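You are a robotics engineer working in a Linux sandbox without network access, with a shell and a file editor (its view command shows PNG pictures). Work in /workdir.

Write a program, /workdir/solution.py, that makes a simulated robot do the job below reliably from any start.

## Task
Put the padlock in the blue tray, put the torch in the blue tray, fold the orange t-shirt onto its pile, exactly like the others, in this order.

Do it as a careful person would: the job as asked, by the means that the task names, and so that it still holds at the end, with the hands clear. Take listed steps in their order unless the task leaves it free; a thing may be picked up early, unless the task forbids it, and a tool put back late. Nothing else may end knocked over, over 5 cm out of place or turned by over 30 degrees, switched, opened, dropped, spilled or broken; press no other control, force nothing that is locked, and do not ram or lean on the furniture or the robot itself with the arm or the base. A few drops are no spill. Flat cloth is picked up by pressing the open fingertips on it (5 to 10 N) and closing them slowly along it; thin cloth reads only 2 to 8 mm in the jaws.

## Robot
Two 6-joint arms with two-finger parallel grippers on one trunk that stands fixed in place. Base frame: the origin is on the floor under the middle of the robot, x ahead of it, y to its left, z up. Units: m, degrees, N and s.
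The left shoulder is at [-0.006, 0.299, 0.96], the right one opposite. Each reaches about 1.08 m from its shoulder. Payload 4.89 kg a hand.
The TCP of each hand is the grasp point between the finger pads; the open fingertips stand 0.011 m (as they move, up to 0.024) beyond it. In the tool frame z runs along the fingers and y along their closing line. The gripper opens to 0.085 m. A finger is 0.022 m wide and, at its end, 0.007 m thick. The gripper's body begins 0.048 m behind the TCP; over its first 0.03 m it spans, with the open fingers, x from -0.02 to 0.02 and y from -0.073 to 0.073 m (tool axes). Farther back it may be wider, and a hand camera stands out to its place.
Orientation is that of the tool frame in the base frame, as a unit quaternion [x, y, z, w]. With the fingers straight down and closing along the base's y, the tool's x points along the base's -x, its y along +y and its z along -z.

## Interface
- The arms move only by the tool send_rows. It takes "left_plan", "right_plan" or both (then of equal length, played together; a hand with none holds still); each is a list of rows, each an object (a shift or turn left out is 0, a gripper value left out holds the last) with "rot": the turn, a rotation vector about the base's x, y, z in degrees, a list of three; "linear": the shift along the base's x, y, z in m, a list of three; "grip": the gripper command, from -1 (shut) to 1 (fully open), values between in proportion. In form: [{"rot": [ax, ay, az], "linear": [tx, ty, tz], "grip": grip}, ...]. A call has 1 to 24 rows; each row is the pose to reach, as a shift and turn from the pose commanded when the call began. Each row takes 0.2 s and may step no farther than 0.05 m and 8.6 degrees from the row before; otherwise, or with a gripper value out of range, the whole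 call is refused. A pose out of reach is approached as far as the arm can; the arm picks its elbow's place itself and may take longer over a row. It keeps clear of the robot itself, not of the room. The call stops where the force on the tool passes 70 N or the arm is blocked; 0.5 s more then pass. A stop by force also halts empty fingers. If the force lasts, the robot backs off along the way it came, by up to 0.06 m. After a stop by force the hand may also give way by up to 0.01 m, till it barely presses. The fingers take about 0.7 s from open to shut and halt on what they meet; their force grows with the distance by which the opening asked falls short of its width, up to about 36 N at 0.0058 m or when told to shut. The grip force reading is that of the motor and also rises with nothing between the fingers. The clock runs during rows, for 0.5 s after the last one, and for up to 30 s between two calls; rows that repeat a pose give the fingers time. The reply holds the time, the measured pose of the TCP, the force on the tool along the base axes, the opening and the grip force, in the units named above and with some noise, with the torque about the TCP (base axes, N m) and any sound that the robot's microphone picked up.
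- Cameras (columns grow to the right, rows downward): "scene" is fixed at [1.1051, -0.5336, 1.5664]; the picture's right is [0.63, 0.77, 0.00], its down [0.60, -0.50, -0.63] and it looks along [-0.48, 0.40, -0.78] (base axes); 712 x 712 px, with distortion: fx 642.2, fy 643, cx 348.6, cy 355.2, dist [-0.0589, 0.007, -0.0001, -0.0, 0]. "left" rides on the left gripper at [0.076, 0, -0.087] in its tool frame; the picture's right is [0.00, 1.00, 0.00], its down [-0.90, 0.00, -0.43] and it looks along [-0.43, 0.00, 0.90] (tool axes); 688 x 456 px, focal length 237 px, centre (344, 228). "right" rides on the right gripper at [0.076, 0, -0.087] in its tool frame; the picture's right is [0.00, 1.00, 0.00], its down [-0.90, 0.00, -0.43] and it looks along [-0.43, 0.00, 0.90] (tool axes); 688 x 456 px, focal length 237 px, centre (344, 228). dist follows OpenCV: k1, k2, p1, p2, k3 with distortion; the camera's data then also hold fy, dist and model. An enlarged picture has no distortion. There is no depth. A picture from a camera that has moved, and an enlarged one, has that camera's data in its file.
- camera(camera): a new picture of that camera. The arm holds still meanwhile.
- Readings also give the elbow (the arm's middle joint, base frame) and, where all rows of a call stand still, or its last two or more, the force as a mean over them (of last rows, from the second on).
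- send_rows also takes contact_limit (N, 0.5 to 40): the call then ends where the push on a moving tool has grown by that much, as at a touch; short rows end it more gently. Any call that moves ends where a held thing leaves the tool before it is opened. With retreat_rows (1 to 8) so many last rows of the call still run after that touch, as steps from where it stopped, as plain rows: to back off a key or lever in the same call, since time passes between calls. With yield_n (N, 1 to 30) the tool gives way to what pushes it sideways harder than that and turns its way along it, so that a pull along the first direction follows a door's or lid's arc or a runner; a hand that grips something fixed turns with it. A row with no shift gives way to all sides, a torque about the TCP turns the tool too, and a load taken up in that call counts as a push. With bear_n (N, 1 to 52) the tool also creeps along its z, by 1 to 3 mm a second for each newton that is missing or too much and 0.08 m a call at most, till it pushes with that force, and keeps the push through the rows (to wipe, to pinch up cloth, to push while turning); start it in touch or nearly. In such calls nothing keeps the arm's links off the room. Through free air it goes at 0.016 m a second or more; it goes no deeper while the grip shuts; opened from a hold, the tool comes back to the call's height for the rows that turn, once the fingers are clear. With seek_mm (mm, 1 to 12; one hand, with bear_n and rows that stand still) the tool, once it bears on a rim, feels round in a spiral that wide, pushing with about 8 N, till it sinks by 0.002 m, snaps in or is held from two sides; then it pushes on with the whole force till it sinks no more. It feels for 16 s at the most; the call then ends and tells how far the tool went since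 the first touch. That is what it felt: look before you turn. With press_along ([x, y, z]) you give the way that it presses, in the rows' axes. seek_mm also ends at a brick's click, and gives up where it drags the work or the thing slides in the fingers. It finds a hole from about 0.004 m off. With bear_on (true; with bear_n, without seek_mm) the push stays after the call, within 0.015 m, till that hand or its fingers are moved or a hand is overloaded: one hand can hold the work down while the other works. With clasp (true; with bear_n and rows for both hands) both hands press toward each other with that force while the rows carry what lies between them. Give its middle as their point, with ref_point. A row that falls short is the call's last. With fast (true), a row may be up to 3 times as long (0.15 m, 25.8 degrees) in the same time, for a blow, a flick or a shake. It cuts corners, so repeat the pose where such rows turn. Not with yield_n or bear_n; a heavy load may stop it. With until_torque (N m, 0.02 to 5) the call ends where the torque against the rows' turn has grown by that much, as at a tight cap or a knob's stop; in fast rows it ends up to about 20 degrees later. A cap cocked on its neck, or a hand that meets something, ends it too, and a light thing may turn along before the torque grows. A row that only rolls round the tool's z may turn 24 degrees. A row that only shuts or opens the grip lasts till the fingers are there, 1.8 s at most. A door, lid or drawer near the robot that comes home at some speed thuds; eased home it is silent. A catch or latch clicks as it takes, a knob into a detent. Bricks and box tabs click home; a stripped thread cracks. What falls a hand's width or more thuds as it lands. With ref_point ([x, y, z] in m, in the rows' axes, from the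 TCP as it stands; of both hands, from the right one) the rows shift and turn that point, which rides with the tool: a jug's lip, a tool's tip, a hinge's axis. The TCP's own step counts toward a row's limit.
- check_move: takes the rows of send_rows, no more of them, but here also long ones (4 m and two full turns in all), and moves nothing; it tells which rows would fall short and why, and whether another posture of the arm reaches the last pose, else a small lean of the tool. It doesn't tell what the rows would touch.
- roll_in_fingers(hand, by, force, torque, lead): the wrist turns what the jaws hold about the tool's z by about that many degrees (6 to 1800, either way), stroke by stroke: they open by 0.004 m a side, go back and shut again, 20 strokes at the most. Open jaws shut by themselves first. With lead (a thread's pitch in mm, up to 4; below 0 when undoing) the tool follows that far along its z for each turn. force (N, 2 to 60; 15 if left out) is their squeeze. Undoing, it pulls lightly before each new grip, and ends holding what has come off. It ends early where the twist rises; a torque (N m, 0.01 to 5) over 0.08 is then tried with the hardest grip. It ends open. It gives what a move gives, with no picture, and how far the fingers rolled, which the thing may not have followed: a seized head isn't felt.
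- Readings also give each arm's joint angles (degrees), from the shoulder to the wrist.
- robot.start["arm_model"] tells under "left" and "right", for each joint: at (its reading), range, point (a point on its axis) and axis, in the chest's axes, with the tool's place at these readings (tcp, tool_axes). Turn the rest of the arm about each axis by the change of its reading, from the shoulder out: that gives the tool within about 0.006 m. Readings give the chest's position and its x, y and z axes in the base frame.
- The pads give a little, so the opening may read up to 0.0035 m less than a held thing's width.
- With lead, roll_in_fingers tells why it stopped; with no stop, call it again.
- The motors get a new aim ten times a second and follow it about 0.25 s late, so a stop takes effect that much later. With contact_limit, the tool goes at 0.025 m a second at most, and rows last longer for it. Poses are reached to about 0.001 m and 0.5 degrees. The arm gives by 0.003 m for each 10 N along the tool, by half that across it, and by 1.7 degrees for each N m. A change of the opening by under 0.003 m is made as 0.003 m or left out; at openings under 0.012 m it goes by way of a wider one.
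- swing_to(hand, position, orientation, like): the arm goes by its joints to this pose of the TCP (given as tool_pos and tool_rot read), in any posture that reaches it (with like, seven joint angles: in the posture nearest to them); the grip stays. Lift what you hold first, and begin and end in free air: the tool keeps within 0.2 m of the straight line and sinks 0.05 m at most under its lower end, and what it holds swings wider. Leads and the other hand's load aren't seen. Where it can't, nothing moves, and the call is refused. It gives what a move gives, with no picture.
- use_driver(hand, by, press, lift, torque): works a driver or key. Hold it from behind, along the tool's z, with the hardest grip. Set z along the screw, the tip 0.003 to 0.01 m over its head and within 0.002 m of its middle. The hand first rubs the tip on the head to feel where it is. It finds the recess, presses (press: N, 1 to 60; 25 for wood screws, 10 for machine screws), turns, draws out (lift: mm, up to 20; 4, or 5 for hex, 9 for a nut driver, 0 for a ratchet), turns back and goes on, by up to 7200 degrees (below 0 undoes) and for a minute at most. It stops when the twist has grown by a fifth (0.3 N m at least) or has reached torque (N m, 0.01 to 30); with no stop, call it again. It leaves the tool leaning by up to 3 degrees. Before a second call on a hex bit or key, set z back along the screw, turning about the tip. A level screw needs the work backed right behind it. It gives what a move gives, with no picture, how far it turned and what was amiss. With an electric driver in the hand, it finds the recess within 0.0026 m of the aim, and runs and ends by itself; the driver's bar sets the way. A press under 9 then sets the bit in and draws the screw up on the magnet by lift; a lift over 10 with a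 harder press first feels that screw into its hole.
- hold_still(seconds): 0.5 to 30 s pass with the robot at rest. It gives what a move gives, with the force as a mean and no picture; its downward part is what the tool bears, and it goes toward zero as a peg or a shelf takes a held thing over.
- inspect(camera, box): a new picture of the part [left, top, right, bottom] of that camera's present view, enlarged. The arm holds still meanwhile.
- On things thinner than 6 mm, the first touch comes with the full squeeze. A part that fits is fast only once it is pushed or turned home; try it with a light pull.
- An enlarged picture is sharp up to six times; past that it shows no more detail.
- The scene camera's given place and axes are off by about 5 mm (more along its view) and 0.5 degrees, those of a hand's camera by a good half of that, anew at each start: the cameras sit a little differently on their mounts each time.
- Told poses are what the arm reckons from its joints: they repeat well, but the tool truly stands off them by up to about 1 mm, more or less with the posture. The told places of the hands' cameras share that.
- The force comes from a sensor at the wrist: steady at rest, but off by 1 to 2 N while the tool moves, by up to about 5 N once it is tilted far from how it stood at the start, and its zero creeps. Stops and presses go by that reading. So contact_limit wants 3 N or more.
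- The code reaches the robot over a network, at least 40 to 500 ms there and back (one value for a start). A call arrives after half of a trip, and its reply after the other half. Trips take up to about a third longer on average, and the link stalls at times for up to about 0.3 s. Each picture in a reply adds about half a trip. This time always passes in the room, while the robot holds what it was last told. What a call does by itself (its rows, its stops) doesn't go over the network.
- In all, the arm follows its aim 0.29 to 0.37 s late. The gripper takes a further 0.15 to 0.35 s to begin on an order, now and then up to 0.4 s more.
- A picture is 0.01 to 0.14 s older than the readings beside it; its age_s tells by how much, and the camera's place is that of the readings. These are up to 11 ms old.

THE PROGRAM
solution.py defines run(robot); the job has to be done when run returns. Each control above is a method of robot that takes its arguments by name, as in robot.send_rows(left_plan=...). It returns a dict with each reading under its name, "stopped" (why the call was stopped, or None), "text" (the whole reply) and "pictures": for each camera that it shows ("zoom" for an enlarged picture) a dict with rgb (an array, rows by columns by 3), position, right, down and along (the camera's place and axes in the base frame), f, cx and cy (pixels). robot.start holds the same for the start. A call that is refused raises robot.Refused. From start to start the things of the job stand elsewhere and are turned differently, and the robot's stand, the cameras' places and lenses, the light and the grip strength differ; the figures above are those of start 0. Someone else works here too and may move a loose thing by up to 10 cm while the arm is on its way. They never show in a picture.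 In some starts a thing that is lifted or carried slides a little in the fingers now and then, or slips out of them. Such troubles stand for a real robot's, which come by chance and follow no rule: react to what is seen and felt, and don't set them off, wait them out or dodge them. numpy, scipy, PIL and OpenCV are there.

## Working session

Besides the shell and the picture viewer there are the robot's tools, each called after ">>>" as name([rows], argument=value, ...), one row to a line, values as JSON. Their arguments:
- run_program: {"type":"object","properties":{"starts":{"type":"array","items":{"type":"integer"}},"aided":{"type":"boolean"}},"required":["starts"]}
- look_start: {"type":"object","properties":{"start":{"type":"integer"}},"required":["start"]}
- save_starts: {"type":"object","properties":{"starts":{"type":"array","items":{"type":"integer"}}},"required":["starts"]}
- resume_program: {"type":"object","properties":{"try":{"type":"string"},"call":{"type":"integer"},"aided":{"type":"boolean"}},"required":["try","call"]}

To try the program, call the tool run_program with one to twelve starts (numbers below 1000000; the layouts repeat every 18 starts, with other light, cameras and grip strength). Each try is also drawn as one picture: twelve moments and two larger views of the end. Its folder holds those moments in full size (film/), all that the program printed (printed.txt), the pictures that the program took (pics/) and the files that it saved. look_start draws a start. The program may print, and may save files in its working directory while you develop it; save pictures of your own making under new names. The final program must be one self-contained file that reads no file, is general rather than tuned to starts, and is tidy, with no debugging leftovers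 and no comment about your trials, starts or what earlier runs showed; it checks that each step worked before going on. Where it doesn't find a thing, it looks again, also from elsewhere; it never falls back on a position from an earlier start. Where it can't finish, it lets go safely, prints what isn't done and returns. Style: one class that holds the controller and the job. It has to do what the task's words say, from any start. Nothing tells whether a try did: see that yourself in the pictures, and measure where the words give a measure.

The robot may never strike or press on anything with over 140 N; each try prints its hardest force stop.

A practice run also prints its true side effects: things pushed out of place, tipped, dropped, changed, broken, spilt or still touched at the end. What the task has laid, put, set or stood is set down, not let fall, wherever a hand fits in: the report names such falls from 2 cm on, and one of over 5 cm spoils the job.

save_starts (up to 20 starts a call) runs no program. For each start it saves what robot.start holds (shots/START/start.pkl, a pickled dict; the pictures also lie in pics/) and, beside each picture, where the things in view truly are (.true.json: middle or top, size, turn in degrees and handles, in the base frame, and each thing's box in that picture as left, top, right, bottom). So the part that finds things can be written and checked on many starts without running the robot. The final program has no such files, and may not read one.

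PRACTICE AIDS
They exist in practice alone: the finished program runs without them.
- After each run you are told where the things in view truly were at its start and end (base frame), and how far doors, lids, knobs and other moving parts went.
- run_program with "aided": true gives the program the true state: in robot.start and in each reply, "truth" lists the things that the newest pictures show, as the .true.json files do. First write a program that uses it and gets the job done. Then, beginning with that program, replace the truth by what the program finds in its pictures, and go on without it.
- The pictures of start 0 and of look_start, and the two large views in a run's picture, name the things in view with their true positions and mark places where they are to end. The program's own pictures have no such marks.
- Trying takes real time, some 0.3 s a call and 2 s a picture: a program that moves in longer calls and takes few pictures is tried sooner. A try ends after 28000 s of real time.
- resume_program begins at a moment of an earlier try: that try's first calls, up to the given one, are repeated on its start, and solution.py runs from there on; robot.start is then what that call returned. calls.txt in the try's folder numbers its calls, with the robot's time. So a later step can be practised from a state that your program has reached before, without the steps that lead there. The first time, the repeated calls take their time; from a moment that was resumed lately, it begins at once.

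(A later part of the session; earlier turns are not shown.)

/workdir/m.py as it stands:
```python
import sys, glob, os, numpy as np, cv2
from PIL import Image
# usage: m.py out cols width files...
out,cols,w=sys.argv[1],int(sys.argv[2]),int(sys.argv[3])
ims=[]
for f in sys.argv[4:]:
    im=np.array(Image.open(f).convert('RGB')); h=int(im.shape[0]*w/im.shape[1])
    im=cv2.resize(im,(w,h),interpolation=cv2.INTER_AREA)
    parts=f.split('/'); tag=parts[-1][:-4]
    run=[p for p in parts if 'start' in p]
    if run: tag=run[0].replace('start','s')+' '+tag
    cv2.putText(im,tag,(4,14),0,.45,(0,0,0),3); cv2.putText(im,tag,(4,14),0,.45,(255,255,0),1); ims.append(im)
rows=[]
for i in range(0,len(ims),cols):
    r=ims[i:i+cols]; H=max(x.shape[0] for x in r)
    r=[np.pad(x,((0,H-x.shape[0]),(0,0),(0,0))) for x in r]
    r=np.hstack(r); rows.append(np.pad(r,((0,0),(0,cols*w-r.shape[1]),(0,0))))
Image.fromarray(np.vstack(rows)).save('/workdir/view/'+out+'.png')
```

View /workdir/runs/006_start26/film.png

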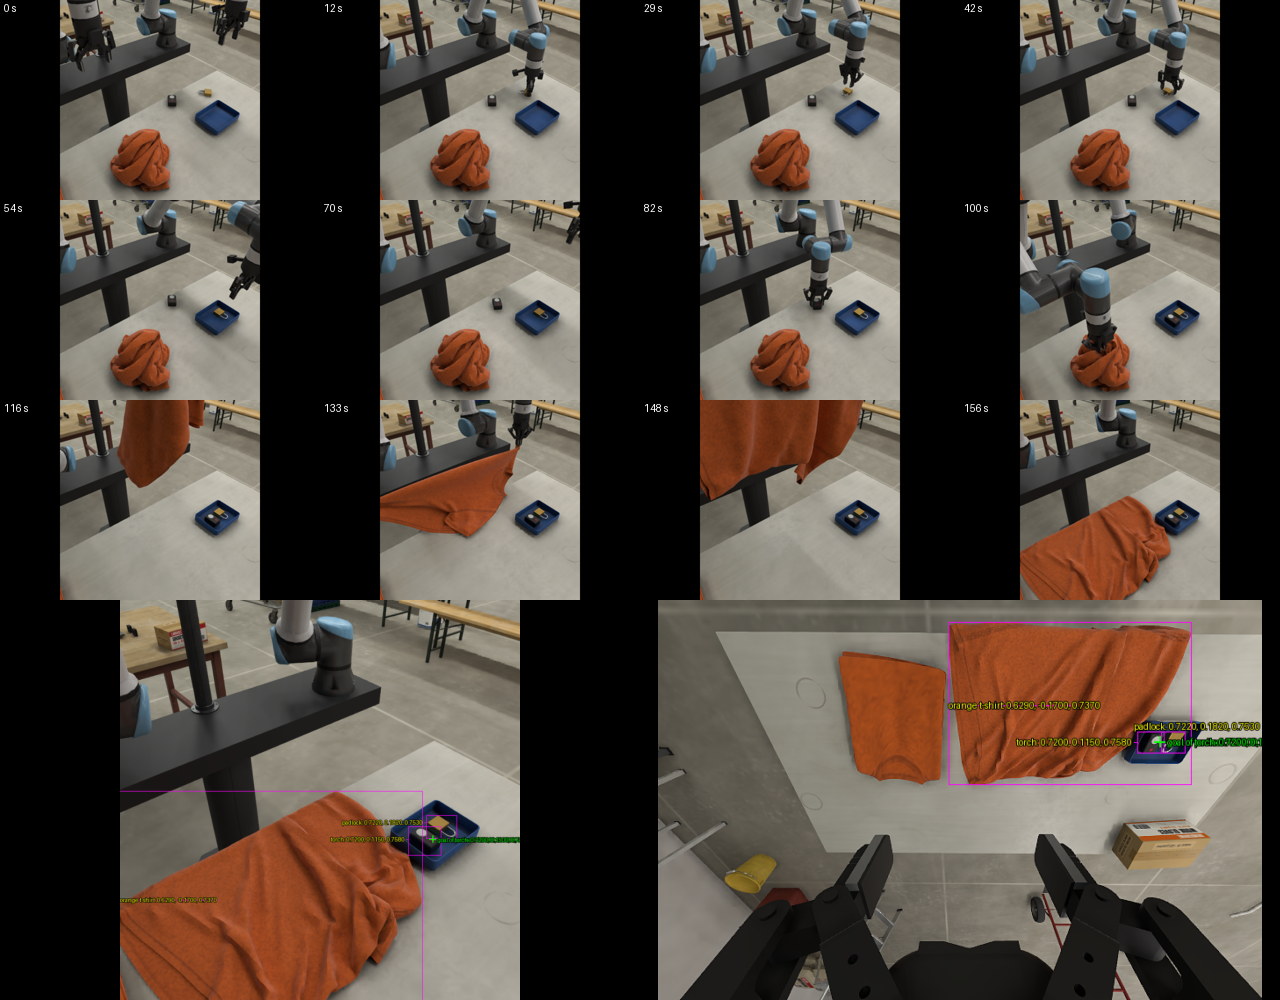

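```bash
cd /workdir && r=runs/006_start26/pics; python3 m.py a 3 620 $r/103_left.png $r/106_left.png $r/110_right.png $r/112_right.png $r/117_right.png $r/118_left.png $r/123_left.png $r/129_right.png $r/135_right.png; for s in 33 21 52 53 48; do echo == $s; grep -A100 "^yc" runs/006_start$s/log.txt | cut -c1-230 | sed 's/0\.\([0-9][0-9]\)[0-9]/.\1/g'; done
```

```text
== 33
yc -.0400002288818356 edge .600000000000002
[  115] t=64.7  n=6 | l [0.5, 0.55, 1.199] F[0.6, 0.4, -1.5] w84.7 | r [.80, -.10, 1.161] F[-0.5, 0.2, -0.6] w85.1
   pic 063_right.png  [[.79, -.05, .74], [.92, -0.09, .74], [.83, -.17, .74], [0.86, -.02, .74]] [1.062, -.12, .74] 0.13
heap [ .9010522 -.1039897]
[  245] t=71.8  n=7 | r [.91, -.10, .83] F[-0.6, 0.0, 0.0] w7.6
[  316] t=75.5 hang n=15 | l [0.74, .45, 1.1] F[0.2, 0.3, 2.0] w84.7 | r [0.58, -.04, 1.549] F[-2.1, 0.6, -0.4] w7.2
   pic 067_left.png hanging_length<hang [[.59, -0.11, 1.215], [.66, -0.04, 1.348], [.66, -.02, 1.152], [.50, -.04, 1.025]] [.54, -.01, 1.094] 0.09
L .512999999999999
[  384] t=79.7 tail n=17 | l [.77, 0.07, 1.003] F[-0.4, 0.4, -1.2] w84.7 | r [0.73, -0.25, 0.99] F[-0.3, 0.7, -1.3] w6.8
   pic 070_left.png tail [[.65, -.19, .74], [.74, -0.24, .75], [.77, 0.01, .74], [0.65, .06, .74]] [.69, .10, .76] 0.22
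tip [.74 .14] [-.0509934 -.9964191]
[  449] t=84.2 pinch<tail n=18 | l [.74, .11, .76] F[0.6, 0.0, 7.6] w6.1
[  544] t=89.1 hang n=20 | l [.57, -.04, 1.715] F[1.9, 0.7, 0.1] w5.7 | r [.73, -.54, 1.099] F[-2.2, 2.6, 3.5] w84.7
   pic 074_right.png hanging_length<hang [[.68, -.14, 1.12], [.57, .01, 1.043], [.51, -0.12, 1.473], [.63, -.12, 1.641]] [.64, -.07, 1.7] 0.08
L .673
[  611] t=93.8 tail n=17 | l [0.73, .15, 1.144] F[-0.2, 0.0, -2.2] w5.7 | r [0.78, -.16, 1.004] F[-0.2, 0.5, -0.3] w84.7
   pic 076_right.png tail [[.85, -.13, .74], [.77, -.09, .74], [.62, .08, .92], [.75, .13, 1.014]] [.72, 0.15, 1.077] 0.19
tip [ .67 -.17] [.568425  .8251335]
[  676] t=97.9 pinch<tail n=13 | r [.68, -.15, .76] F[1.0, -0.4, 7.5] w5.7
[  744] t=101.0  n=12 | l [0.9, .49, 1.36] F[1.4, -3.1, -1.3] w5.3 | r [.89, -.28, 1.356] F[-0.7, 4.4, 0.6] w0.0
     !! ['stopped in row 12 (right hand): the held thing left the tool; the commanded pose is now the measured one']
[  754] t=102.4  n=3 | l [0.9, .50, 1.359] F[1.1, 0.3, -2.4] w5.3 | r [0.9, -.30, 1.36] F[-1.2, 0.4, -0.9] w0.0
[  764] t=103.7  n=3 | l [0.9, .51, 1.36] F[0.9, -0.2, -2.3] w5.3 | r [0.9, -.31, 1.36] F[-0.9, 0.2, -0.7] w0.0
[  776] t=105.2  n=3 | l [0.9, .52, 1.36] F[0.9, 0.2, -2.5] w5.3 | r [0.9, -.32, 1.36] F[-1.1, 0.4, -0.7] w0.0
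[  788] t=106.5  n=3 | l [0.9, .53, 1.36] F[0.8, 0.2, -2.3] w5.3 | r [0.9, -.33, 1.36] F[-1.2, 0.2, -0.5] w0.0
[  799] t=107.9  n=3 | l [0.9, .55, 1.36] F[0.9, -0.1, -2.3] w5.3 | r [0.9, -.34, 1.36] F[-0.9, 0.3, -1.0] w0.0
diag .900000000000001
   pic 086_right.png  [[1.03, .51, .74], [.96, .60, .74], [.95, .62, 1.102], [.97, .53, 1.252]] [.95, .56, 1.304] 0.1
   pic 087_left.png  [[1.03, .51, .74], [.96, .60, .74], [.95, .62, 1.101], [.97, .53, 1.252]] [.95, .56, 1.304] 0.1
[  863] t=111.4  n=13 | l [0.57, 0.54, 0.97] F[0.8, 0.0, -1.3] w5.3 | r [0.57, -.33, 0.97] F[-0.2, 0.5, -0.3] w0.0
   pic 090_scene.png  [[1.028, .53, .74], [0.96, .60, .74], [.62, .66, .75], [.63, .56, .86]] [.59, .56, 0.91] 0.24
[  909] t=115.0  n=10 | l [.78, .05, 1.165] F[-0.2, 0.2, -0.7] w84.7
   pic 092_left.png  [[.99, .56, .74], [.93, .62, .74], [.61, .38, .76], [.81, .26, .74]] [.80, .18, .75] 0.3
S2 [.81 .26 .74]
[  960] t=119.8 pinch n=16 | l [.80, .28, 0.77] F[-2.0, -0.1, 11.6] w4.2
[ 1021] t=123.5  n=15 | l [.61, .21, 1.594] F[0.0, 0.2, -2.3] w4.2 | r [.62, -.30, 1.6] F[-1.4, 0.7, 0.4] w0.0
[ 1033] t=124.9  n=3 | l [.62, .22, 1.599] F[0.6, 0.2, -2.1] w4.2 | r [0.62, -.32, 1.6] F[-1.4, 0.3, -0.8] w0.0
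[ 1045] t=126.2  n=3 | l [.61, .23, 1.6] F[0.5, 0.2, -2.3] w4.2 | r [0.62, -.33, 1.6] F[-1.3, 0.4, -0.7] w0.0
[ 1058] t=127.5  n=3 | l [.62, .24, 1.6] F[0.6, 0.3, -2.1] w4.2 | r [0.62, -.34, 1.6] F[-1.6, 0.3, -1.0] w0.0
[ 1070] t=128.9  n=3 | l [.61, .25, 1.6] F[0.8, 0.3, -2.3] w4.2 | r [0.62, -.35, 1.599] F[-1.6, 0.1, -0.6] w0.0
[ 1082] t=130.2  n=3 | l [0.62, .27, 1.6] F[0.8, 0.4, -2.2] w4.2 | r [.61, -.36, 1.6] F[-1.8, 0.1, -1.0] w0.0
side .640000000000001
   pic 102_right.png  [[.66, .25, 1.045], [.59, 0.32, .81], [0.68, .24, .89], [.65, .27, 1.598]] [.69, .32, 1.235] 0.07
   pic 103_scene.png  [[.66, .25, 1.045], [.59, .32, .81], [0.68, .24, .89], [.65, .27, 1.598]] [.69, .32, 1.235] 0.07
[ 1130] t=134.4  n=16 | l [0.53, .25, 0.79] F[0.1, -0.1, -0.1] w4.2 | r [0.63, -0.36, 0.79] F[-0.3, 0.5, -0.8] w0.0
[ 1180] t=138.1  n=9 | l [0.6, .20, 1.329] F[0.5, 0.6, -1.4] w85.1 | r [0.6, -.29, 1.33] F[-0.4, 0.3, -0.9] w84.7
   pic 107_left.png  [[.81, .21, .74], [.60, .31, .74], [0.71, .20, .74], [.55, .25, .70]] [0.84, .29, .79] 0.17
   pic 108_right.png  [[.81, .21, .74], [.60, .31, .74], [0.71, .20, .74], [.55, .25, .70]] [0.84, .29, .79] 0.17
== 21
yc -.1386924174328905 edge .4550000000000007
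[   83] t=54.0  n=5 | l [0.5, .55, 1.199] F[0.6, 0.5, -0.1] w84.9 | r [.77, -.13, 1.148] F[-0.3, -0.4, -0.5] w85.2
   pic 046_right.png  [[.54, -.13, .74], [.67, -.16, .74], [.59, -.25, .74], [.60, -.10, .74]] [.81, -.18, .74] 0.13
heap [ .6787754 -.1769267]
[  136] t=58.5  n=7 | r [.67, -.17, .83] F[-0.5, 0.1, 1.0] w7.2
[  205] t=62.4 hang n=14 | l [0.74, .36, 1.1] F[-3.0, -1.0, 4.2] w84.9 | r [0.58, -.13, 1.55] F[0.9, -0.4, 0.7] w6.9
   pic 050_left.png hanging_length<hang [[.57, -.21, 1.188], [.62, -.11, 1.336], [.61, -.14, 1.168], [.52, -.11, 1.017]] [.72, -.03, 1.115] 0.1
L .525000000000001
[  280] t=67.4 tail n=17 | l [0.63, -0.02, 1.003] F[-0.6, 0.0, -0.5] w84.9 | r [.58, -.33, .99] F[-0.5, 0.1, -0.8] w6.9
   pic 052_left.png tail [[.53, -.26, .74], [.59, -.31, .76], [.61, -.16, .74], [.49, -0.04, .74]] [.56, .02, .75] 0.25
tip [.485 .04 ] [ .2453163 -.9689295]
[  345] t=72.3 pinch<tail n=13 | l [.48, .02, .76] F[-1.6, -0.6, 7.8] w4.5
[  416] t=76.6 hang n=17 | l [.57, -.04, 1.717] F[-2.9, 2.3, 1.7] w3.9 | r [.73, -.54, 1.101] F[-0.7, -0.6, -1.1] w85.2
     !! ['right hand out of reach, approached as far as the arm can: row 15 (row 15: joint 3 at its end (1 is at the shoulder); short by .00 m and 1.0 degrees)']
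   pic 057_right.png hanging_length<hang [[.66, -.06, 1.2], [.61, -.10, 1.037], [0.59, -.03, 1.214], [.61, -.06, 1.693]] [.62, .02, 1.563] 0.08
L .685999999999999
[  487] t=81.7 tail n=17 | l [.58, .06, 1.153] F[-0.3, -0.7, -0.8] w3.6 | r [0.63, -.25, 1.003] F[-0.8, -0.2, -0.6] w85.2
   pic 060_right.png tail [[.66, -.12, .74], [.58, -.36, .74], [.60, -.01, .74], [.60, 0.05, 1.074]] [.58, .10, .93] 0.25
tip [ .595 -.40 ] [-.0166304  .9990666]
[  556] t=87.6 pinch<tail n=19 | r [.59, -.38, .76] F[0.3, -0.0, 8.2] w7.5
[  622] t=91.5  n=13 | l [.75, .40, 1.359] F[0.1, -0.8, -0.3] w3.6 | r [.75, -.37, 1.356] F[0.0, 2.1, 2.3] w0.0
     !! ['stopped in row 13 (right hand): the held thing left the tool; the commanded pose is now the measured one']
[  636] t=93.0  n=3 | l [.75, .41, 1.359] F[0.5, 0.4, -1.5] w3.6 | r [.75, -.39, 1.36] F[0.7, 0.0, 0.7] w0.0
[  649] t=94.6  n=3 | l [.75, .42, 1.361] F[0.2, 0.5, -1.8] w3.6 | r [.75, -.40, 1.36] F[0.7, 0.1, 0.6] w0.0
[  662] t=96.2  n=3 | l [.75, .43, 1.36] F[0.3, 0.5, -1.7] w3.6 | r [.75, -.41, 1.36] F[0.7, 0.1, 0.6] w0.0
[  673] t=97.8  n=3 | l [.75, .44, 1.36] F[0.4, 0.6, -1.8] w3.6 | r [.75, -.42, 1.36] F[0.4, -0.0, 0.7] w0.0
[  684] t=99.4  n=3 | l [.75, .46, 1.36] F[0.4, 0.4, -1.6] w3.6 | r [.75, -.43, 1.36] F[0.8, 0.1, 0.7] w0.0
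diag .900000000000001
   pic 071_right.png  [[.81, .45, .77], [.85, .22, .74], [.75, .47, .79], [.77, .45, 1.283]] [.72, .52, 1.157] 0.12
   pic 072_left.png  [[.81, .45, .77], [.85, .22, .74], [.75, .47, .79], [.77, .45, 1.283]] [.72, .52, 1.157] 0.12
[  731] t=103.7  n=13 | l [.42, .45, .97] F[0.4, -0.2, -0.5] w3.6 | r [.42, -.42, 0.97] F[0.2, 0.0, 0.1] w0.0
   pic 074_scene.png  [[.80, 0.45, .74], [.85, .22, .74], [.75, .49, .74], [.45, .44, 0.89]] [.49, .42, .76] 0.25
[  790] t=108.2  n=10 | l [.68, -.05, 1.155] F[0.0, -0.2, -0.6] w85.2
   pic 076_left.png  [[.78, .44, .74], [.85, .22, .74], [.71, .48, .74], [.55, .14, .75]] [.56, .22, .74] 0.26
S2 [.55 .14 .75]
[  847] t=113.4 pinch n=16 | l [.57, .16, 0.77] F[-0.7, 0.2, 15.7] w8.4
[  928] t=117.2  n=14 | l [.61, .12, 1.593] F[-0.6, 1.6, -1.8] w6.9 | r [.61, -.39, 1.6] F[1.1, 0.4, 2.8] w0.0
[  950] t=118.9  n=3 | l [0.62, .13, 1.6] F[-0.3, 1.6, -0.2] w6.9 | r [.62, -.41, 1.6] F[1.4, 0.2, 1.5] w0.0
[  967] t=120.4  n=3 | l [0.62, .14, 1.6] F[-0.3, 1.8, -0.2] w6.9 | r [0.62, -.42, 1.6] F[1.7, -0.0, 1.4] w0.0
[  989] t=122.3  n=3 | l [.61, .15, 1.6] F[-0.1, 1.6, -0.1] w6.9 | r [.62, -.43, 1.6] F[1.6, 0.1, 1.5] w0.0
[ 1006] t=123.9  n=3 | l [.62, .16, 1.6] F[-0.1, 1.6, -0.2] w6.9 | r [0.62, -.44, 1.6] F[1.4, 0.0, 1.6] w0.0
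[ 1022] t=125.5  n=3 | l [0.62, .18, 1.6] F[0.0, 1.9, -0.3] w6.9 | r [0.62, -.45, 1.6] F[1.5, 0.2, 1.7] w0.0
side .640000000000001
   pic 086_right.png  [[.72, .24, 1.135], [.63, .17, .94], [0.61, .22, 1.152], [.61, .18, 1.571]] [.62, .13, 1.471] 0.07
   pic 087_scene.png  [[.73, .23, 1.136], [.64, .18, .94], [.61, 0.23, 1.152], [.61, .18, 1.571]] [.62, .13, 1.471] 0.07
[ 1092] t=130.9  n=17 | l [.38, .16, 0.79] F[0.8, -0.1, -0.1] w6.9 | r [.48, -.45, 0.79] F[-0.2, 0.0, 0.5] w0.0
[ 1145] t=134.9  n=9 | l [0.6, 0.11, 1.33] F[0.1, 0.4, -0.4] w84.9 | r [0.6, -.38, 1.33] F[0.1, -0.2, 0.2] w85.2
   pic 091_left.png  [[.83, .22, .76], [.75, .16, .74], [.74, .24, .74], [0.44, 0.2, .60]] [.47, .17, .74] 0.23
   pic 092_right.png  [[.83, .22, .76], [.75, .16, .74], [.74, .24, .74], [0.44, 0.2, .60]] [.47, .17, .74] 0.23
== 52
yc .088597639862368 edge .590000000000002
[  121] t=65.3  n=7 | l [0.5, .54, 1.2] F[0.4, 0.0, -0.2] w84.7 | r [.78, -.00, 1.174] F[0.0, 0.3, 0.4] w85.1
   pic 067_right.png  [[.73, .08, .74], [.87, 0.1, .74], [0.82, -.01, .74], [.79, .13, .74]] [1.018, .11, .74] 0.13
heap [.8600651 .0739417]
[  168] t=69.6  n=7 | r [.86, .07, .83] F[-0.7, 0.0, 1.7] w8.4
[  258] t=74.4 hang n=20 | l [.73, 0.55, 1.099] F[-0.3, -4.9, -0.7] w84.7 | r [0.58, 0.05, 1.55] F[-2.2, -0.5, -0.4] w7.7
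   pic 071_left.png hanging_length<hang [[.63, .02, 1.245], [.66, .05, 1.388], [.66, .07, 1.178], [.58, -.00, 1.022]] [.59, .11, 1.089] 0.09
L .526000000000001
[  364] t=81.1 tail n=24 | l [.77, 0.1, 1.003] F[0.0, 0.4, -0.2] w84.7 | r [.72, -0.22, .99] F[-0.1, -0.3, -0.5] w7.3
[  387] t=83.0 tail n=1 | l [.77, .09, 1.004] F[-0.1, 0.5, -0.2] w84.7 | r [.72, -0.22, .99] F[-0.1, -0.4, -0.6] w7.3
   pic 075_left.png tail [[.72, -.17, .74], [.75, -.22, .78], [.79, .04, .74], [0.73, .04, .74]] [.71, .12, .74] 0.2
tip [0.74  .16] [-.3200037 -.9402421]
[  464] t=88.0 pinch<tail n=17 | l [.73, 0.14, .76] F[1.1, -0.7, 6.0] w4.6
[  620] t=93.6 hang n=24 | l [0.58, .09, 1.716] F[2.3, -4.5, -3.2] w3.8 | r [.74, -.40, 1.1] F[0.5, -3.8, -1.1] w85.1
[  630] t=94.5 hang n=1 | l [.57, .09, 1.716] F[2.5, -4.4, -3.2] w3.8 | r [.74, -.40, 1.1] F[0.7, -3.7, -1.4] w85.1
   pic 081_right.png hanging_length<hang [[.58, .04, 1.059], [.54, .00, .99], [.64, .00, 1.27], [.65, .12, 1.466]] [.62, .04, 1.657] 0.07
L .723
[  704] t=101.1 tail n=24 | l [.72, .28, 1.197] F[0.2, 0.1, -1.5] w3.8 | r [.77, -.03, 1.003] F[-0.2, -0.8, -0.4] w85.1
[  719] t=103.0 tail n=1 | l [.72, .28, 1.197] F[0.1, 0.1, -1.2] w3.8 | r [.77, -0.03, 1.003] F[-0.2, -0.7, -0.5] w85.1
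   pic 085_right.png tail [[.71, -0.01, .74], [.69, -.11, .74], [0.76, .27, .74], [0.7, .32, 0.94]] [.74, .27, 1.105] 0.16
tip [ 0.68  -.11] [.0192695 .9980144]
[  762] t=107.7 pinch<tail n=14 | r [.68, -0.09, .76] F[-0.7, -0.2, 4.8] w5.3
[  814] t=111.6  n=16 | l [.64, .58, 1.36] F[0.6, -12.1, -0.6] w4.9 | r [.64, -.18, 1.359] F[-2.3, 11.5, 0.9] w5.3
[  838] t=113.0  n=3 | l [.64, 0.6, 1.36] F[0.9, -18.1, -0.8] w4.6 | r [.64, -0.2, 1.36] F[-1.7, 17.5, -0.3] w5.6
diag .80
   pic 090_right.png  [[.63, .07, 1.038], [.63, -.20, 1.343], [.68, .22, 1.098], [.62, .54, 1.105]] [0.65, .54, 1.277] 0.11
   pic 091_left.png  [[.63, .07, 1.038], [.63, -.20, 1.343], [.68, .22, 1.098], [.62, .54, 1.105]] [0.65, .54, 1.277] 0.11
[  888] t=116.6  n=13 | l [.97, .59, 0.97] F[0.9, -13.2, 0.1] w4.6 | r [.97, -.19, 0.97] F[-1.1, 13.3, 0.2] w5.3
   pic 094_scene.png  [[.85, .06, .74], [.96, -.19, .95], [.97, .21, .74], [.90, 0.54, .74]] [.99, .54, .88] 0.19
[  949] t=120.7  n=11 | l [.80, .13, 1.158] F[0.5, -0.5, 0.0] w85.1
   pic 096_left.png  [[.84, .04, .74], [.96, -.20, .95], [.98, .18, .74], [.73, .43, .74]] [.74, .27, .75] 0.34
S2 [.98 .18 .74]
[ 1021] t=125.6 pinch n=15 | l [.96, .17, .77] F[1.0, -1.9, 8.8] w8.4
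[ 1110] t=131.0  n=23 | l [.61, .34, 1.595] F[1.7, -15.8, -0.1] w8.8 | r [.61, -.16, 1.6] F[-2.8, 14.5, -0.7] w5.6
[ 1128] t=132.3  n=3 | l [0.62, .35, 1.601] F[2.1, -25.5, -0.0] w8.0 | r [0.62, -.17, 1.6] F[-2.7, 24.2, -1.3] w5.6
side .54
   pic 102_right.png  [[.64, .23, 1.449], [.62, -.17, 1.58], [0.68, .34, 1.595], [.68, .33, 1.236]] [.62, .36, 1.264] 0.1
   pic 103_scene.png  [[.64, .23, 1.449], [.62, -.17, 1.58], [0.68, .34, 1.595], [.67, .32, 1.237]] [.62, .36, 1.265] 0.11
[ 1247] t=138.2  n=24 | l [.52, .34, 0.79] F[6.0, -23.1, 0.0] w7.7 | r [.62, -.17, .79] F[-6.4, 23.4, -0.1] w5.6
[ 1262] t=139.1  n=1 | l [.52, .34, 0.79] F[6.2, -23.2, -0.2] w7.7 | r [.62, -.17, .79] F[-6.3, 23.2, -0.0] w5.6
[ 1334] t=143.2  n=9 | l [.59, .34, 1.327] F[-0.3, 0.1, -0.5] w85.1 | r [.60, -.16, 1.329] F[-0.5, -0.8, 0.7] w84.7
   pic 108_left.png  [[.48, .36, .03], [.40, .33, .00], [.45, .49, 0.01], [.56, .58, .00]] [.63, .53, .04] 0.18
   pic 109_right.png  [[.48, .36, .03], [.40, .33, .00], [.45, .49, 0.01], [.56, .58, .00]] [.63, .53, .04] 0.18
== 53
yc .123597563568423 edge .555000000000002
[  115] t=70.9  n=7 | l [0.5, 0.55, 1.2] F[-0.1, 0.5, -0.4] w84.8 | r [.74, 0.02, 1.164] F[-0.4, 0.4, -1.0] w85.1
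   pic 065_right.png  [[.78, 0.15, .74], [.90, 0.09, .74], [.79, .02, .74], [.85, .16, .74]] [1.034, .02, .74] 0.13
heap [.8833543 .0707968]
[  185] t=76.3  n=7 | r [0.89, 0.07, .83] F[0.6, 1.1, -0.1] w6.7
[  266] t=81.0 hang n=20 | l [.73, 0.55, 1.101] F[2.3, -1.8, -2.3] w84.8 | r [0.58, 0.05, 1.549] F[-0.3, 3.3, -3.5] w6.1
     !! ['left hand out of reach, approached as far as the arm can: row 18 (row 18: joint 3 at its end (1 is at the shoulder); short by .00 m and 1.0 degrees)']
   pic 069_left.png hanging_length<hang [[0.58, -.03, 1.234], [.60, .08, 1.343], [.59, .06, 1.159], [.53, .03, 1.033]] [.74, .11, 1.117] 0.08
L .511999999999999
[  352] t=87.0 tail n=24 | l [.73, .09, 1.004] F[-0.1, 0.2, 0.0] w84.8 | r [.68, -0.22, .98] F[0.1, -0.4, -2.0] w6.1
[  365] t=88.1 tail n=1 | l [0.73, 0.1, 1.004] F[0.2, 0.2, 0.1] w84.8 | r [.68, -0.22, .98] F[0.3, -0.1, -1.9] w6.1
   pic 073_left.png tail [[.56, -.21, .74], [.67, -.21, .77], [.70, -.00, .74], [.62, 0.06, .74]] [0.65, 0.14, .74] 0.25
tip [.705 .14 ] [-.4899487 -.8740483]
[  426] t=92.7 pinch<tail n=17 | l [.69, 0.12, .76] F[0.7, -0.4, 9.3] w5.6
[  525] t=98.3 hang n=24 | l [.57, .12, 1.715] F[1.6, -2.1, -6.2] w4.8 | r [0.74, -.37, 1.1] F[-0.8, -0.2, -2.8] w85.1
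[  539] t=99.3 hang n=1 | l [.57, .12, 1.715] F[1.6, -2.1, -6.2] w4.8 | r [0.74, -.37, 1.1] F[-1.0, -0.2, -3.0] w85.1
   pic 079_right.png hanging_length<hang [[.62, .08, 1.031], [.61, .11, 1.038], [.67, .07, 1.451], [0.62, 0.09, 1.425]] [.63, .13, 1.715] 0.06
L .68
[  618] t=105.3 tail n=24 | l [.68, 0.32, 1.152] F[0.0, -0.5, -1.0] w4.5 | r [.73, .00, 1.003] F[0.4, -1.3, -0.2] w85.1
[  628] t=106.3 tail n=1 | l [.68, 0.32, 1.151] F[0.0, -0.6, -0.8] w4.5 | r [.73, .00, 1.003] F[0.1, -1.3, -0.4] w85.1
   pic 083_right.png tail [[.72, -.01, .75], [.69, -.01, 0.75], [0.69, .24, .85], [.64, .25, .84]] [.69, .33, 1.101] 0.19
tip [ .585 -0.04  ] [.4448853 .8928967]
[  674] t=110.7 pinch<tail n=13 | r [.59, -.01, .76] F[0.8, -0.6, 5.2] w6.7
[  721] t=114.8  n=16 | l [.60, .57, 1.361] F[0.9, -44.6, -0.8] w8.3 | r [.59, -.17, 1.357] F[-2.3, 44.4, -0.7] w5.1
[  752] t=116.0  n=3 | l [.60, .59, 1.36] F[2.4, -55.2, -0.7] w3.2 | r [.60, -.18, 1.358] F[0.3, 63.4, -0.8] w0.0
     !! ['stopped in row 3 (right hand): the force on the tool passed its limit at 70 N (the readings are from after the stop); the commanded pose is now the measured one']
diag .80
   pic 088_right.png  [[.55, .54, .74], [.59, .45, .74], [.62, .57, 1.058], [.60, .76, .92]] [.62, .60, 1.277] 0.12
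   pic 089_left.png  [[.55, .54, .74], [.59, .45, .74], [.62, .56, 1.06], [.64, .60, .89]] [.62, 0.59, 1.276] 0.08
[  812] t=120.2  n=13 | l [.93, 0.59, .96] F[0.0, 0.0, -1.0] w3.2 | r [.93, -.19, 0.97] F[-0.6, 0.7, -0.7] w0.0
   pic 091_scene.png  [[.55, .54, .74], [.59, .45, .74], [.79, .54, .74], [.65, 0.61, .74]] [.92, .59, .88] 0.22
[  858] t=124.5  n=11 | l [.77, .12, 1.149] F[0.0, 0.7, -0.4] w85.1
   pic 093_left.png  [[.55, .54, .74], [.59, .45, .74], [.78, .45, .75], [.65, .59, .74]] [.69, .32, .75] 0.23
S2 [.78 .45 .75]
[  900] t=128.9 pinch n=16 | l [.76, 0.47, .77] F[3.7, 1.7, 12.6] w38.1
[  971] t=133.9  n=21 | l [.61, .35, 1.593] F[-0.2, -1.0, -3.3] w37.6 | r [0.62, -.15, 1.6] F[-1.1, 3.7, -1.8] w0.0
[  985] t=135.4  n=3 | l [.62, .37, 1.6] F[0.1, -0.8, -3.8] w37.6 | r [0.62, -.17, 1.6] F[-0.9, 3.8, -2.1] w0.0
[  997] t=136.8  n=3 | l [.61, .38, 1.6] F[0.3, -0.7, -3.8] w37.6 | r [0.62, -.18, 1.6] F[-1.1, 3.3, -2.1] w0.0
[ 1010] t=138.3  n=3 | l [0.62, .39, 1.6] F[0.3, -0.7, -3.7] w37.6 | r [0.62, -.19, 1.6] F[-0.7, 3.4, -1.9] w0.0
[ 1022] t=139.7  n=3 | l [0.62, .40, 1.6] F[0.4, -0.6, -3.6] w37.6 | r [0.62, -.20, 1.6] F[-0.6, 3.5, -1.9] w0.0
[ 1036] t=141.2  n=3 | l [0.62, 0.42, 1.599] F[0.3, -0.9, -3.5] w37.6 | r [0.62, -0.22, 1.6] F[-0.5, 3.3, -2.2] w0.0
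side .640000000000001
   pic 103_right.png  [[.59, .42, .85], [.64, .52, 1.091], [.65, .40, 1.593], [0.66, .40, .94]] [.66, .39, 1.277] 0.08
   pic 104_scene.png  [[.59, .40, .85], [.64, .51, 1.089], [.65, .40, 1.593], [.65, .38, .94]] [.66, .38, 1.278] 0.08
[ 1130] t=147.4  n=24 | l [.48, .42, .79] F[0.4, -0.1, 0.0] w37.1 | r [.58, -.18, 0.79] F[0.8, -0.3, -0.8] w0.0
[ 1145] t=148.4  n=1 | l [.48, .42, .79] F[0.3, 0.0, 0.1] w37.1 | r [.58, -.18, 0.79] F[0.7, -0.5, -0.7] w0.0
[ 1188] t=152.1  n=9 | l [0.6, .37, 1.33] F[-0.1, -0.2, -0.5] w85.1 | r [.59, -.12, 1.33] F[0.3, 0.5, -1.0] w84.8
   pic 109_left.png  [[.69, .40, .74], [.81, .52, .77], [.49, .43, .58], [.78, .40, .74]] [.70, .44, .82] 0.17
   pic 110_right.png  [[.69, .40, .74], [.81, .52, .77], [.49, .43, .58], [.78, .40, .74]] [.70, .44, .82] 0.17
== 48
yc .0220521547843146 edge .4550000000000007
[   91] t=55.9  n=6 | l [0.5, .55, 1.2] F[0.0, 0.1, 0.2] w84.9 | r [.72, -.01, 1.151] F[0.0, -0.4, 1.2] w85.1
   pic 046_right.png  [[0.58, .11, .74], [.70, .05, .74], [0.59, -.01, .74], [.65, .13, .74]] [.82, -.01, .74] 0.13
heap [.6902869 .0342049]
[  166] t=63.4  n=7 | r [.69, .03, .83] F[0.1, 0.0, 1.0] w6.4
[  256] t=68.3 hang n=20 | l [0.74, .52, 1.1] F[-1.4, 0.9, 2.6] w84.9 | r [0.58, .02, 1.55] F[0.9, -0.5, -0.9] w6.0
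   pic 050_left.png hanging_length<hang [[0.56, -.02, 1.209], [.61, .07, 1.347], [.60, .01, 1.175], [.54, .06, 1.027]] [0.72, -.01, 1.132] 0.08
L .526000000000001
[  346] t=74.4 tail n=24 | l [.63, .09, 1.003] F[0.0, -0.1, 0.0] w84.9 | r [.58, -0.22, .99] F[0.1, 0.6, 0.2] w6.0
   pic 054_left.png tail [[.50, -.15, .74], [.58, -0.21, .76], [.58, -.08, .74], [0.5, .08, .74]] [.72, .09, .74] 0.27
tip [.515 .18 ] [ .1722667 -.9805735]
[  399] t=78.4 pinch<tail n=13 | l [.52, .16, .76] F[-2.1, -0.4, 10.5] w3.9
[  484] t=84.0 hang n=24 | l [0.58, .02, 1.715] F[0.3, 3.8, 0.6] w3.2 | r [.74, -.47, 1.101] F[0.2, -0.4, 2.9] w85.1
   pic 058_right.png hanging_length<hang [[.59, .00, 1.154], [.65, -.07, 1.002], [.58, .04, 1.165], [.54, 0.02, 1.609]] [.54, .00, 1.512] 0.09
L .724
[  556] t=90.1 tail n=24 | l [.58, .22, 1.196] F[0.2, -0.7, -0.5] w3.2 | r [0.63, -.09, 1.003] F[0.3, 0.0, 1.1] w85.1
[  565] t=91.2 tail n=1 | l [.58, .22, 1.196] F[0.5, -0.7, -0.2] w3.2 | r [0.63, -.09, 1.003] F[0.4, -0.2, 1.1] w85.1
   pic 062_right.png tail [[.57, .07, .74], [.66, -.23, .75], [.55, .10, .74], [.51, .24, 1.067]] [.53, .23, .95] 0.23
tip [ .685 -.23 ] [-.3872124  .9244898]
[  611] t=95.8 pinch<tail n=17 | r [.67, -.21, .76] F[0.2, -0.5, 5.6] w7.6
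[  672] t=100.2  n=17 | l [.50, 0.56, 1.36] F[-0.2, -7.3, -0.5] w3.2 | r [0.5, -.21, 1.358] F[-0.2, 7.5, 0.6] w7.6
[  688] t=101.6  n=3 | l [.50, .57, 1.361] F[-0.3, -10.6, -0.8] w3.2 | r [.50, -0.23, 1.36] F[0.5, 11.4, -0.5] w7.6
diag .80
   pic 068_right.png  [[.47, .05, 1.067], [.52, -.22, 1.335], [.49, .10, 1.003], [.47, .54, 1.227]] [.49, .43, 1.167] 0.15
   pic 069_left.png  [[.47, .05, 1.067], [.52, -.22, 1.335], [.49, .10, 1.003], [.47, .54, 1.227]] [.49, .43, 1.167] 0.15
[  735] t=105.8  n=13 | l [.83, .56, 0.97] F[-0.1, -7.9, -0.2] w3.2 | r [.83, -.22, 0.97] F[0.5, 8.0, 0.2] w7.1
   pic 071_scene.png  [[.71, .04, .74], [.85, -.22, .94], [.67, .10, .74], [.80, .54, .83]] [.80, 0.43, .77] 0.26
[  779] t=110.4  n=11 | l [.70, 0.09, 1.142] F[0.0, 0.0, -0.6] w85.1
   pic 073_left.png  [[.68, -.00, .74], [.85, -.22, .94], [.66, 0.06, .74], [.52, .25, .75]] [.70, 0.32, .74] 0.3
S2 [.66 0.06  .74]
[  863] t=116.1 pinch n=15 | l [.68, .06, .77] F[0.2, 0.3, 13.0] w7.1
[  943] t=121.2  n=21 | l [.61, .27, 1.594] F[-0.3, -17.5, -0.2] w6.4 | r [0.62, -.23, 1.601] F[0.9, 20.3, 0.1] w7.6
[  971] t=123.3  n=3 | l [0.62, .28, 1.601] F[0.0, -31.2, -0.5] w7.6 | r [.61, -.24, 1.599] F[1.6, 33.7, -0.3] w6.4
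side .54
   pic 079_right.png  [[.57, -.03, 1.354], [.64, -.24, 1.603], [.67, .06, 1.241], [.55, .25, 1.222]] [.67, .17, 1.186] 0.19
   pic 080_scene.png  [[.57, -.03, 1.354], [.64, -.24, 1.603], [.67, .06, 1.241], [.55, .25, 1.222]] [.67, .17, 1.186] 0.18
[ 1055] t=129.9  n=24 | l [.41, .28, .82] F[0.5, 0.1, 0.1] w0.0 | r [.51, -.25, .82] F[0.4, 0.3, 1.3] w5.3
     !! ['stopped in row 24 (left hand): the held thing left the tool; the commanded pose is now the measured one']
[ 1076] t=133.4  n=9 | l [.59, .27, 1.33] F[-0.5, 0.5, 0.1] w85.1 | r [.59, -.22, 1.33] F[0.3, 0.0, 0.6] w85.1
   pic 084_left.png  [[.58, -.10, .74], [.52, -.32, .75], [.80, 0.02, .74], [.63, .14, .74]] [.78, .13, .75] 0.37
   pic 085_right.png  [[.58, -.10, .74], [.52, -.32, .75], [.80, 0.02, .74], [.63, .14, .74]] [.78, .13, .75] 0.37
```

View /workdir/view/a.png

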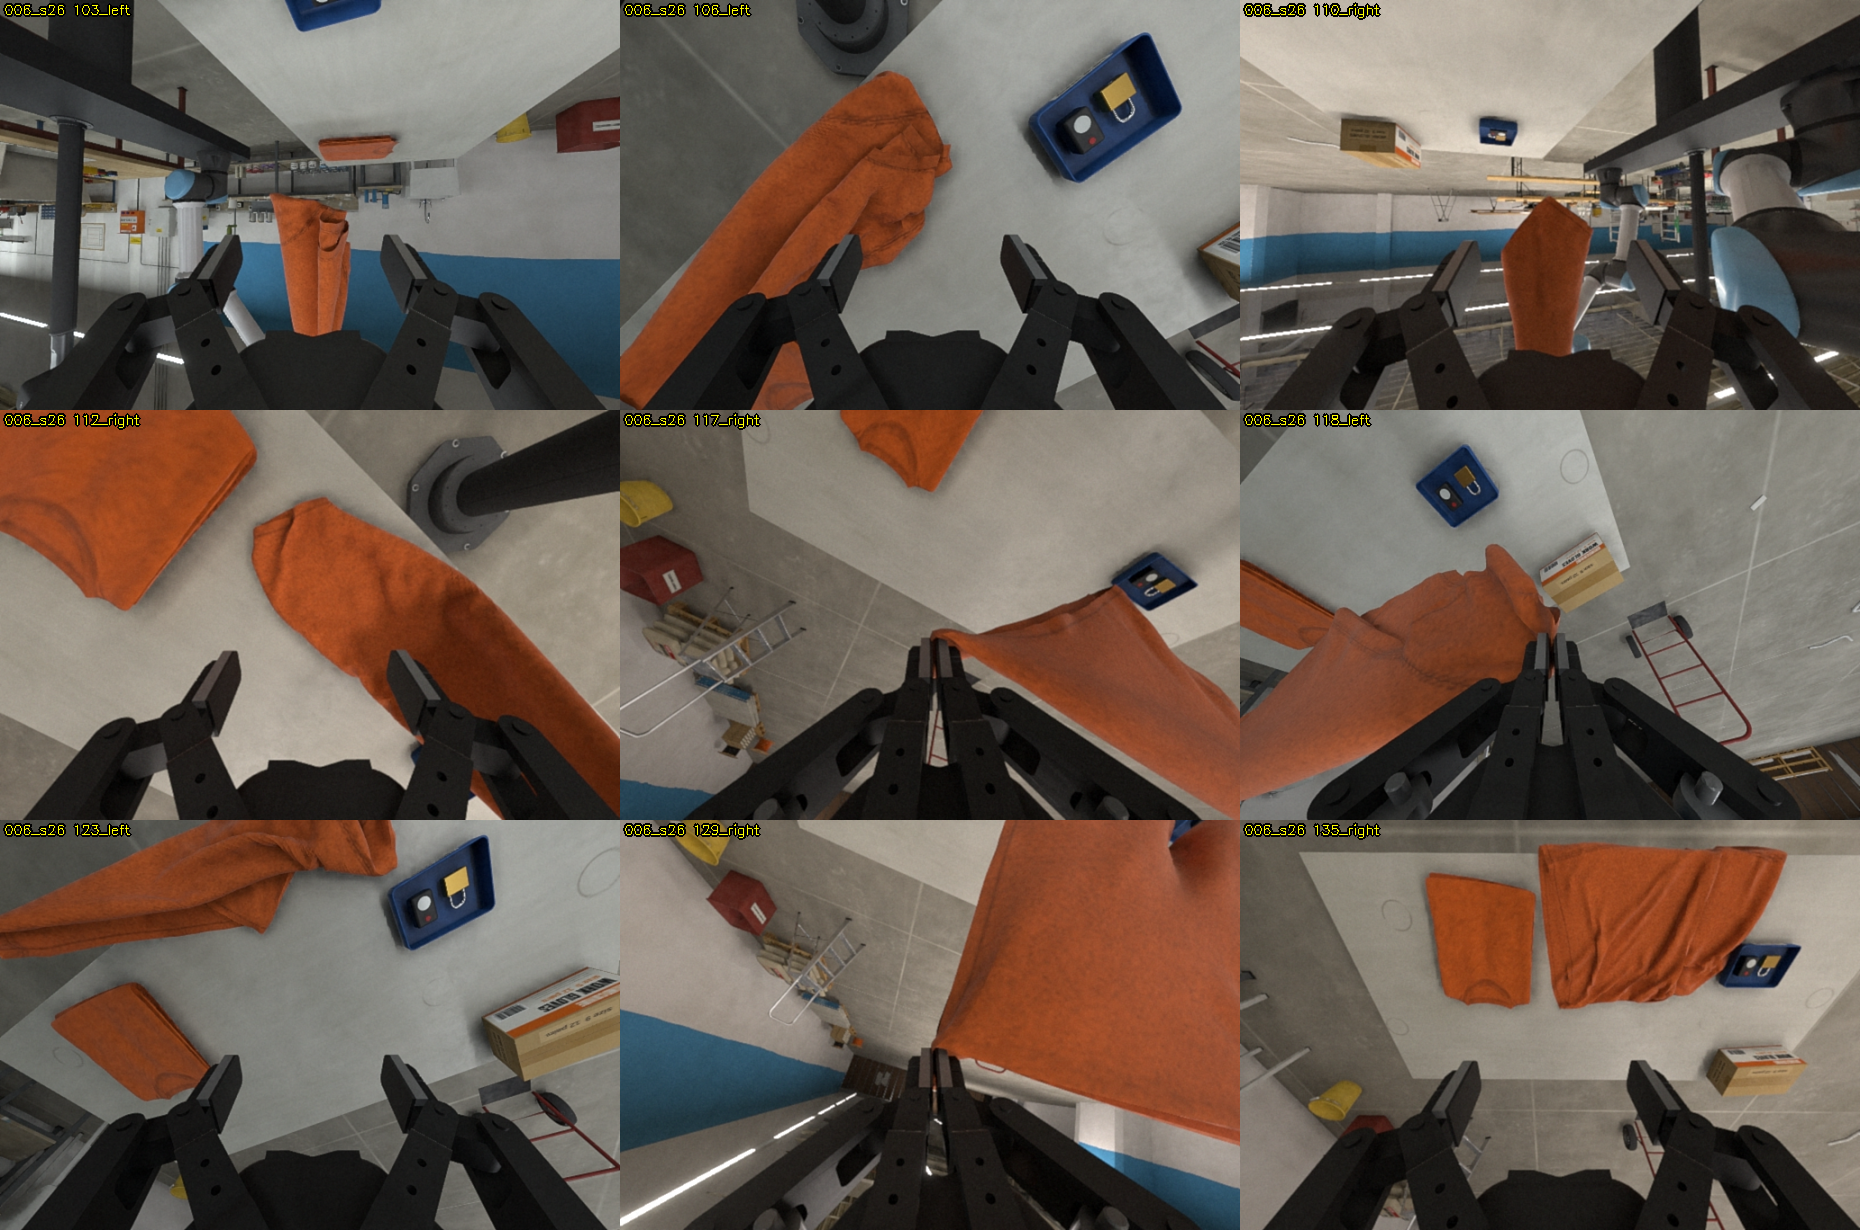

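```bash
cd /workdir && grep -A100 "^yc" runs/006_start102/log.txt | cut -c1-200; sed -n '1,/^yc/p' runs/006_start52/log.txt | cut -c1-170 | grep -v " pic "; p=runs/006_start102/pics; python3 m.py a 3 560 $(ls $p/*right.png | tail -3) runs/006_start48/pics/0{62_right,71_scene,73_left}.png runs/006_start52/pics/0{85_right,94_scene,96_left}.png
```

```text
yc 0.01970524599600959 edge 0.44750000000000006
[   90] t=49.5  n=4 | l [0.5, 0.55, 1.2] F[-0.4, -0.3, 0.4] w85.1 | r [0.584, -0.567, 1.001] F[0.3, 0.3, 1.2] w85.1
[   92] t=52.5  n=11 | r [0.584, -0.566, 0.808] F[0.2, -0.2, 0.1] w60.5
[   96] t=54.1  n=1 | r [0.584, -0.566, 0.795] F[-1.1, 1.0, 2.9] w60.5
     !! ["stopped in row 1 (right hand): the force on the tool changed by as much as was asked; the commanded pose now lies on the row's line, as far along as the tool got"]
   pic 048_right.png  [[0.58, 0.119, 0.742], [0.701, 0.053, 0.741], [0.59, -0.011, 0.743], [0.654, 0.132, 0.741]] [0.826, -0.017, 0.749] 0.13
[  113] t=60.1  n=1 | r [0.583, -0.567, 0.799] F[-2.4, 0.6, 11.0] w0.0
[  117] t=61.2  n=3 | r [0.584, -0.567, 0.879] F[0.5, 0.6, 0.3] w0.0
     !! ['stopped in row 3 (right hand): the held thing left the tool; the commanded pose is now the measured one']
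   pic 052_right.png  [[0.58, 0.119, 0.742], [0.701, 0.053, 0.741], [0.59, -0.011, 0.743], [0.654, 0.132, 0.741]] [0.826, -0.017, 0.749] 0.13
[  122] t=63.4  n=6 | r [0.584, -0.566, 1.129] F[0.0, 0.6, 0.2] w0.0
   pic 054_right.png  [[0.58, 0.119, 0.742], [0.701, 0.053, 0.741], [0.59, -0.011, 0.743], [0.654, 0.132, 0.741]] [0.826, -0.017, 0.749] 0.13
[    3] t=2.4 survey<rigid n=7 | l [0.6, 0.3, 1.33] F[0.0, -0.5, -0.2] w85.1 | r [0.6, -0.5, 1.33] F[-0.4, 0.1, 0.8] w85.1
[   10] t=5.0 look_closely<put_in_tray<rigid n=6 | l [0.911, 0.492, 0.947] F[-0.2, -0.7, 0.2] w85.1
[   13] t=6.3 look_closely<put_in_tray<rigid n=2 | l [0.831, 0.64, 0.884] F[-0.2, -0.2, 0.2] w85.1
[   16] t=8.0 pick_up<put_in_tray<rigid n=4 | l [0.771, 0.644, 0.836] F[0.3, -0.2, 0.1] w85.1
[   20] t=9.4 pick_up<put_in_tray<rigid n=3 | l [0.772, 0.644, 0.797] F[0.2, 0.0, 0.2] w64.4
[   22] t=11.4 pick_up<put_in_tray<rigid n=1 | l [0.771, 0.644, 0.766] F[-0.4, -0.2, 0.2] w64.4
[   27] t=13.7 pick_up<put_in_tray<rigid n=1 | l [0.771, 0.644, 0.766] F[-0.3, -0.2, 0.3] w42.0
[   30] t=15.0 carry<pick_up<put_in_tray n=2 | l [0.772, 0.644, 0.812] F[-0.2, -0.4, -0.4] w30.8
     !! ['stopped in row 2 (left hand): the held thing left the tool; the commanded pose is now the measured one']
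[   33] t=17.4 carry<pick_up<put_in_tray n=4 | l [0.771, 0.644, 0.912] F[0.0, 0.0, -0.2] w56.7
SETBACK the padlock slipped out of the jaws
[   37] t=19.2 search<put_in_tray<rigid n=4 | l [0.842, 0.303, 1.096] F[-0.7, 0.3, -0.6] w84.7 | r [0.5, -0.55, 1.2] F[-0.8, 0.1, 0.9] w85.1
[   40] t=20.4 search<put_in_tray<rigid n=1 | l [0.843, 0.304, 1.096] F[-0.3, -0.2, -0.5] w84.7 | r [0.5, -0.55, 1.2] F[-0.7, 0.2, 1.0] w85.1
[   43] t=21.8 look_closely<put_in_tray<rigid n=3 | l [0.918, 0.494, 0.948] F[0.6, 0.2, 0.1] w84.7
[   48] t=23.1 look_closely<put_in_tray<rigid n=2 | l [0.838, 0.617, 0.884] F[-0.2, 0.0, -0.1] w84.7
[   52] t=24.8 pick_up<put_in_tray<rigid n=4 | l [0.776, 0.621, 0.836] F[-0.4, -0.1, -0.5] w84.7
[   55] t=26.3 pick_up<put_in_tray<rigid n=3 | l [0.775, 0.621, 0.797] F[-0.1, -0.1, 0.2] w64.0
[   57] t=28.3 pick_up<put_in_tray<rigid n=1 | l [0.776, 0.621, 0.766] F[-0.4, 0.2, 0.1] w64.0
[   62] t=30.3 pick_up<put_in_tray<rigid n=1 | l [0.776, 0.621, 0.766] F[-0.4, 0.4, 0.2] w42.0
[   64] t=31.5 carry<pick_up<put_in_tray n=2 | l [0.775, 0.621, 0.811] F[-0.3, -0.4, -2.5] w42.0
[   67] t=33.6 carry<set_down<put_in_tray n=8 | l [0.855, 0.555, 0.817] F[-0.1, -0.8, -0.6] w0.0
     !! ['stopped in row 8 (left hand): the held thing left the tool; the commanded pose is now the measured one']
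[   71] t=35.9 carry<set_down<put_in_tray n=4 | l [0.855, 0.557, 0.916] F[0.1, -0.1, -0.1] w57.0
SETBACK the padlock slipped out of the jaws
[   73] t=38.4 search<put_in_tray<rigid n=4 | l [0.843, 0.304, 1.097] F[-0.1, 0.0, -0.2] w85.1 | r [0.5, -0.55, 1.2] F[-0.1, -0.3, 0.4] w85.1
[   76] t=40.4 search<put_in_tray<rigid n=1 | l [0.843, 0.302, 1.096] F[0.1, 0.1, -0.3] w85.1 | r [0.5, -0.55, 1.2] F[-0.2, -0.6, 0.9] w85.1
[   80] t=41.9 look_closely<put_in_tray<rigid n=3 | l [0.917, 0.494, 0.947] F[0.4, 0.5, -0.9] w85.1
[   82] t=43.3 look_closely<put_in_tray<rigid n=1 | l [0.919, 0.575, 0.888] F[0.1, 0.2, -0.3] w85.1
[   84] t=44.6 look_closely<put_in_tray<rigid n=2 | l [0.91, 0.492, 0.948] F[-0.1, -0.3, -0.3] w85.1
[   87] t=46.3 look_closely<put_in_tray<rigid n=3 | l [0.734, 0.589, 0.884] F[-0.1, 0.2, -0.5] w85.1
[   90] t=47.6 pick_up<put_in_tray<rigid n=2 | l [0.677, 0.594, 0.835] F[0.3, 0.2, -0.1] w85.1
[   93] t=49.0 pick_up<put_in_tray<rigid n=3 | l [0.676, 0.594, 0.798] F[-0.4, 0.3, 0.1] w64.0
[   95] t=51.1 pick_up<put_in_tray<rigid n=1 | l [0.677, 0.594, 0.766] F[0.0, -0.1, -0.5] w64.0
[   98] t=53.3 pick_up<put_in_tray<rigid n=1 | l [0.677, 0.594, 0.766] F[-0.0, -0.0, -0.4] w42.0
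[  101] t=54.5 carry<pick_up<put_in_tray n=2 | l [0.676, 0.594, 0.811] F[0.0, -0.4, -1.0] w42.0
[  105] t=56.2 carry<set_down<put_in_tray n=5 | l [0.87, 0.466, 0.812] F[-0.2, 0.2, -1.2] w42.0
[  111] t=59.0 set_down<put_in_tray<rigid n=1 | l [0.87, 0.467, 0.77] F[0.0, 0.2, 0.5] w42.0
     !! ["stopped in row 1 (left hand): the force on the tool changed by as much as was asked; the commanded pose now lies on the row's line, as far along as the tool got
[  115] t=61.2 set_down<put_in_tray<rigid n=5 | l [0.87, 0.467, 0.87] F[0.1, 0.2, -0.8] w53.9
[  117] t=62.6 put_in_tray<rigid n=1 | l [0.92, 0.498, 0.948] F[-0.4, -0.3, 0.0] w84.7
yc 0.0898597639862368 edge 0.5950000000000002
```

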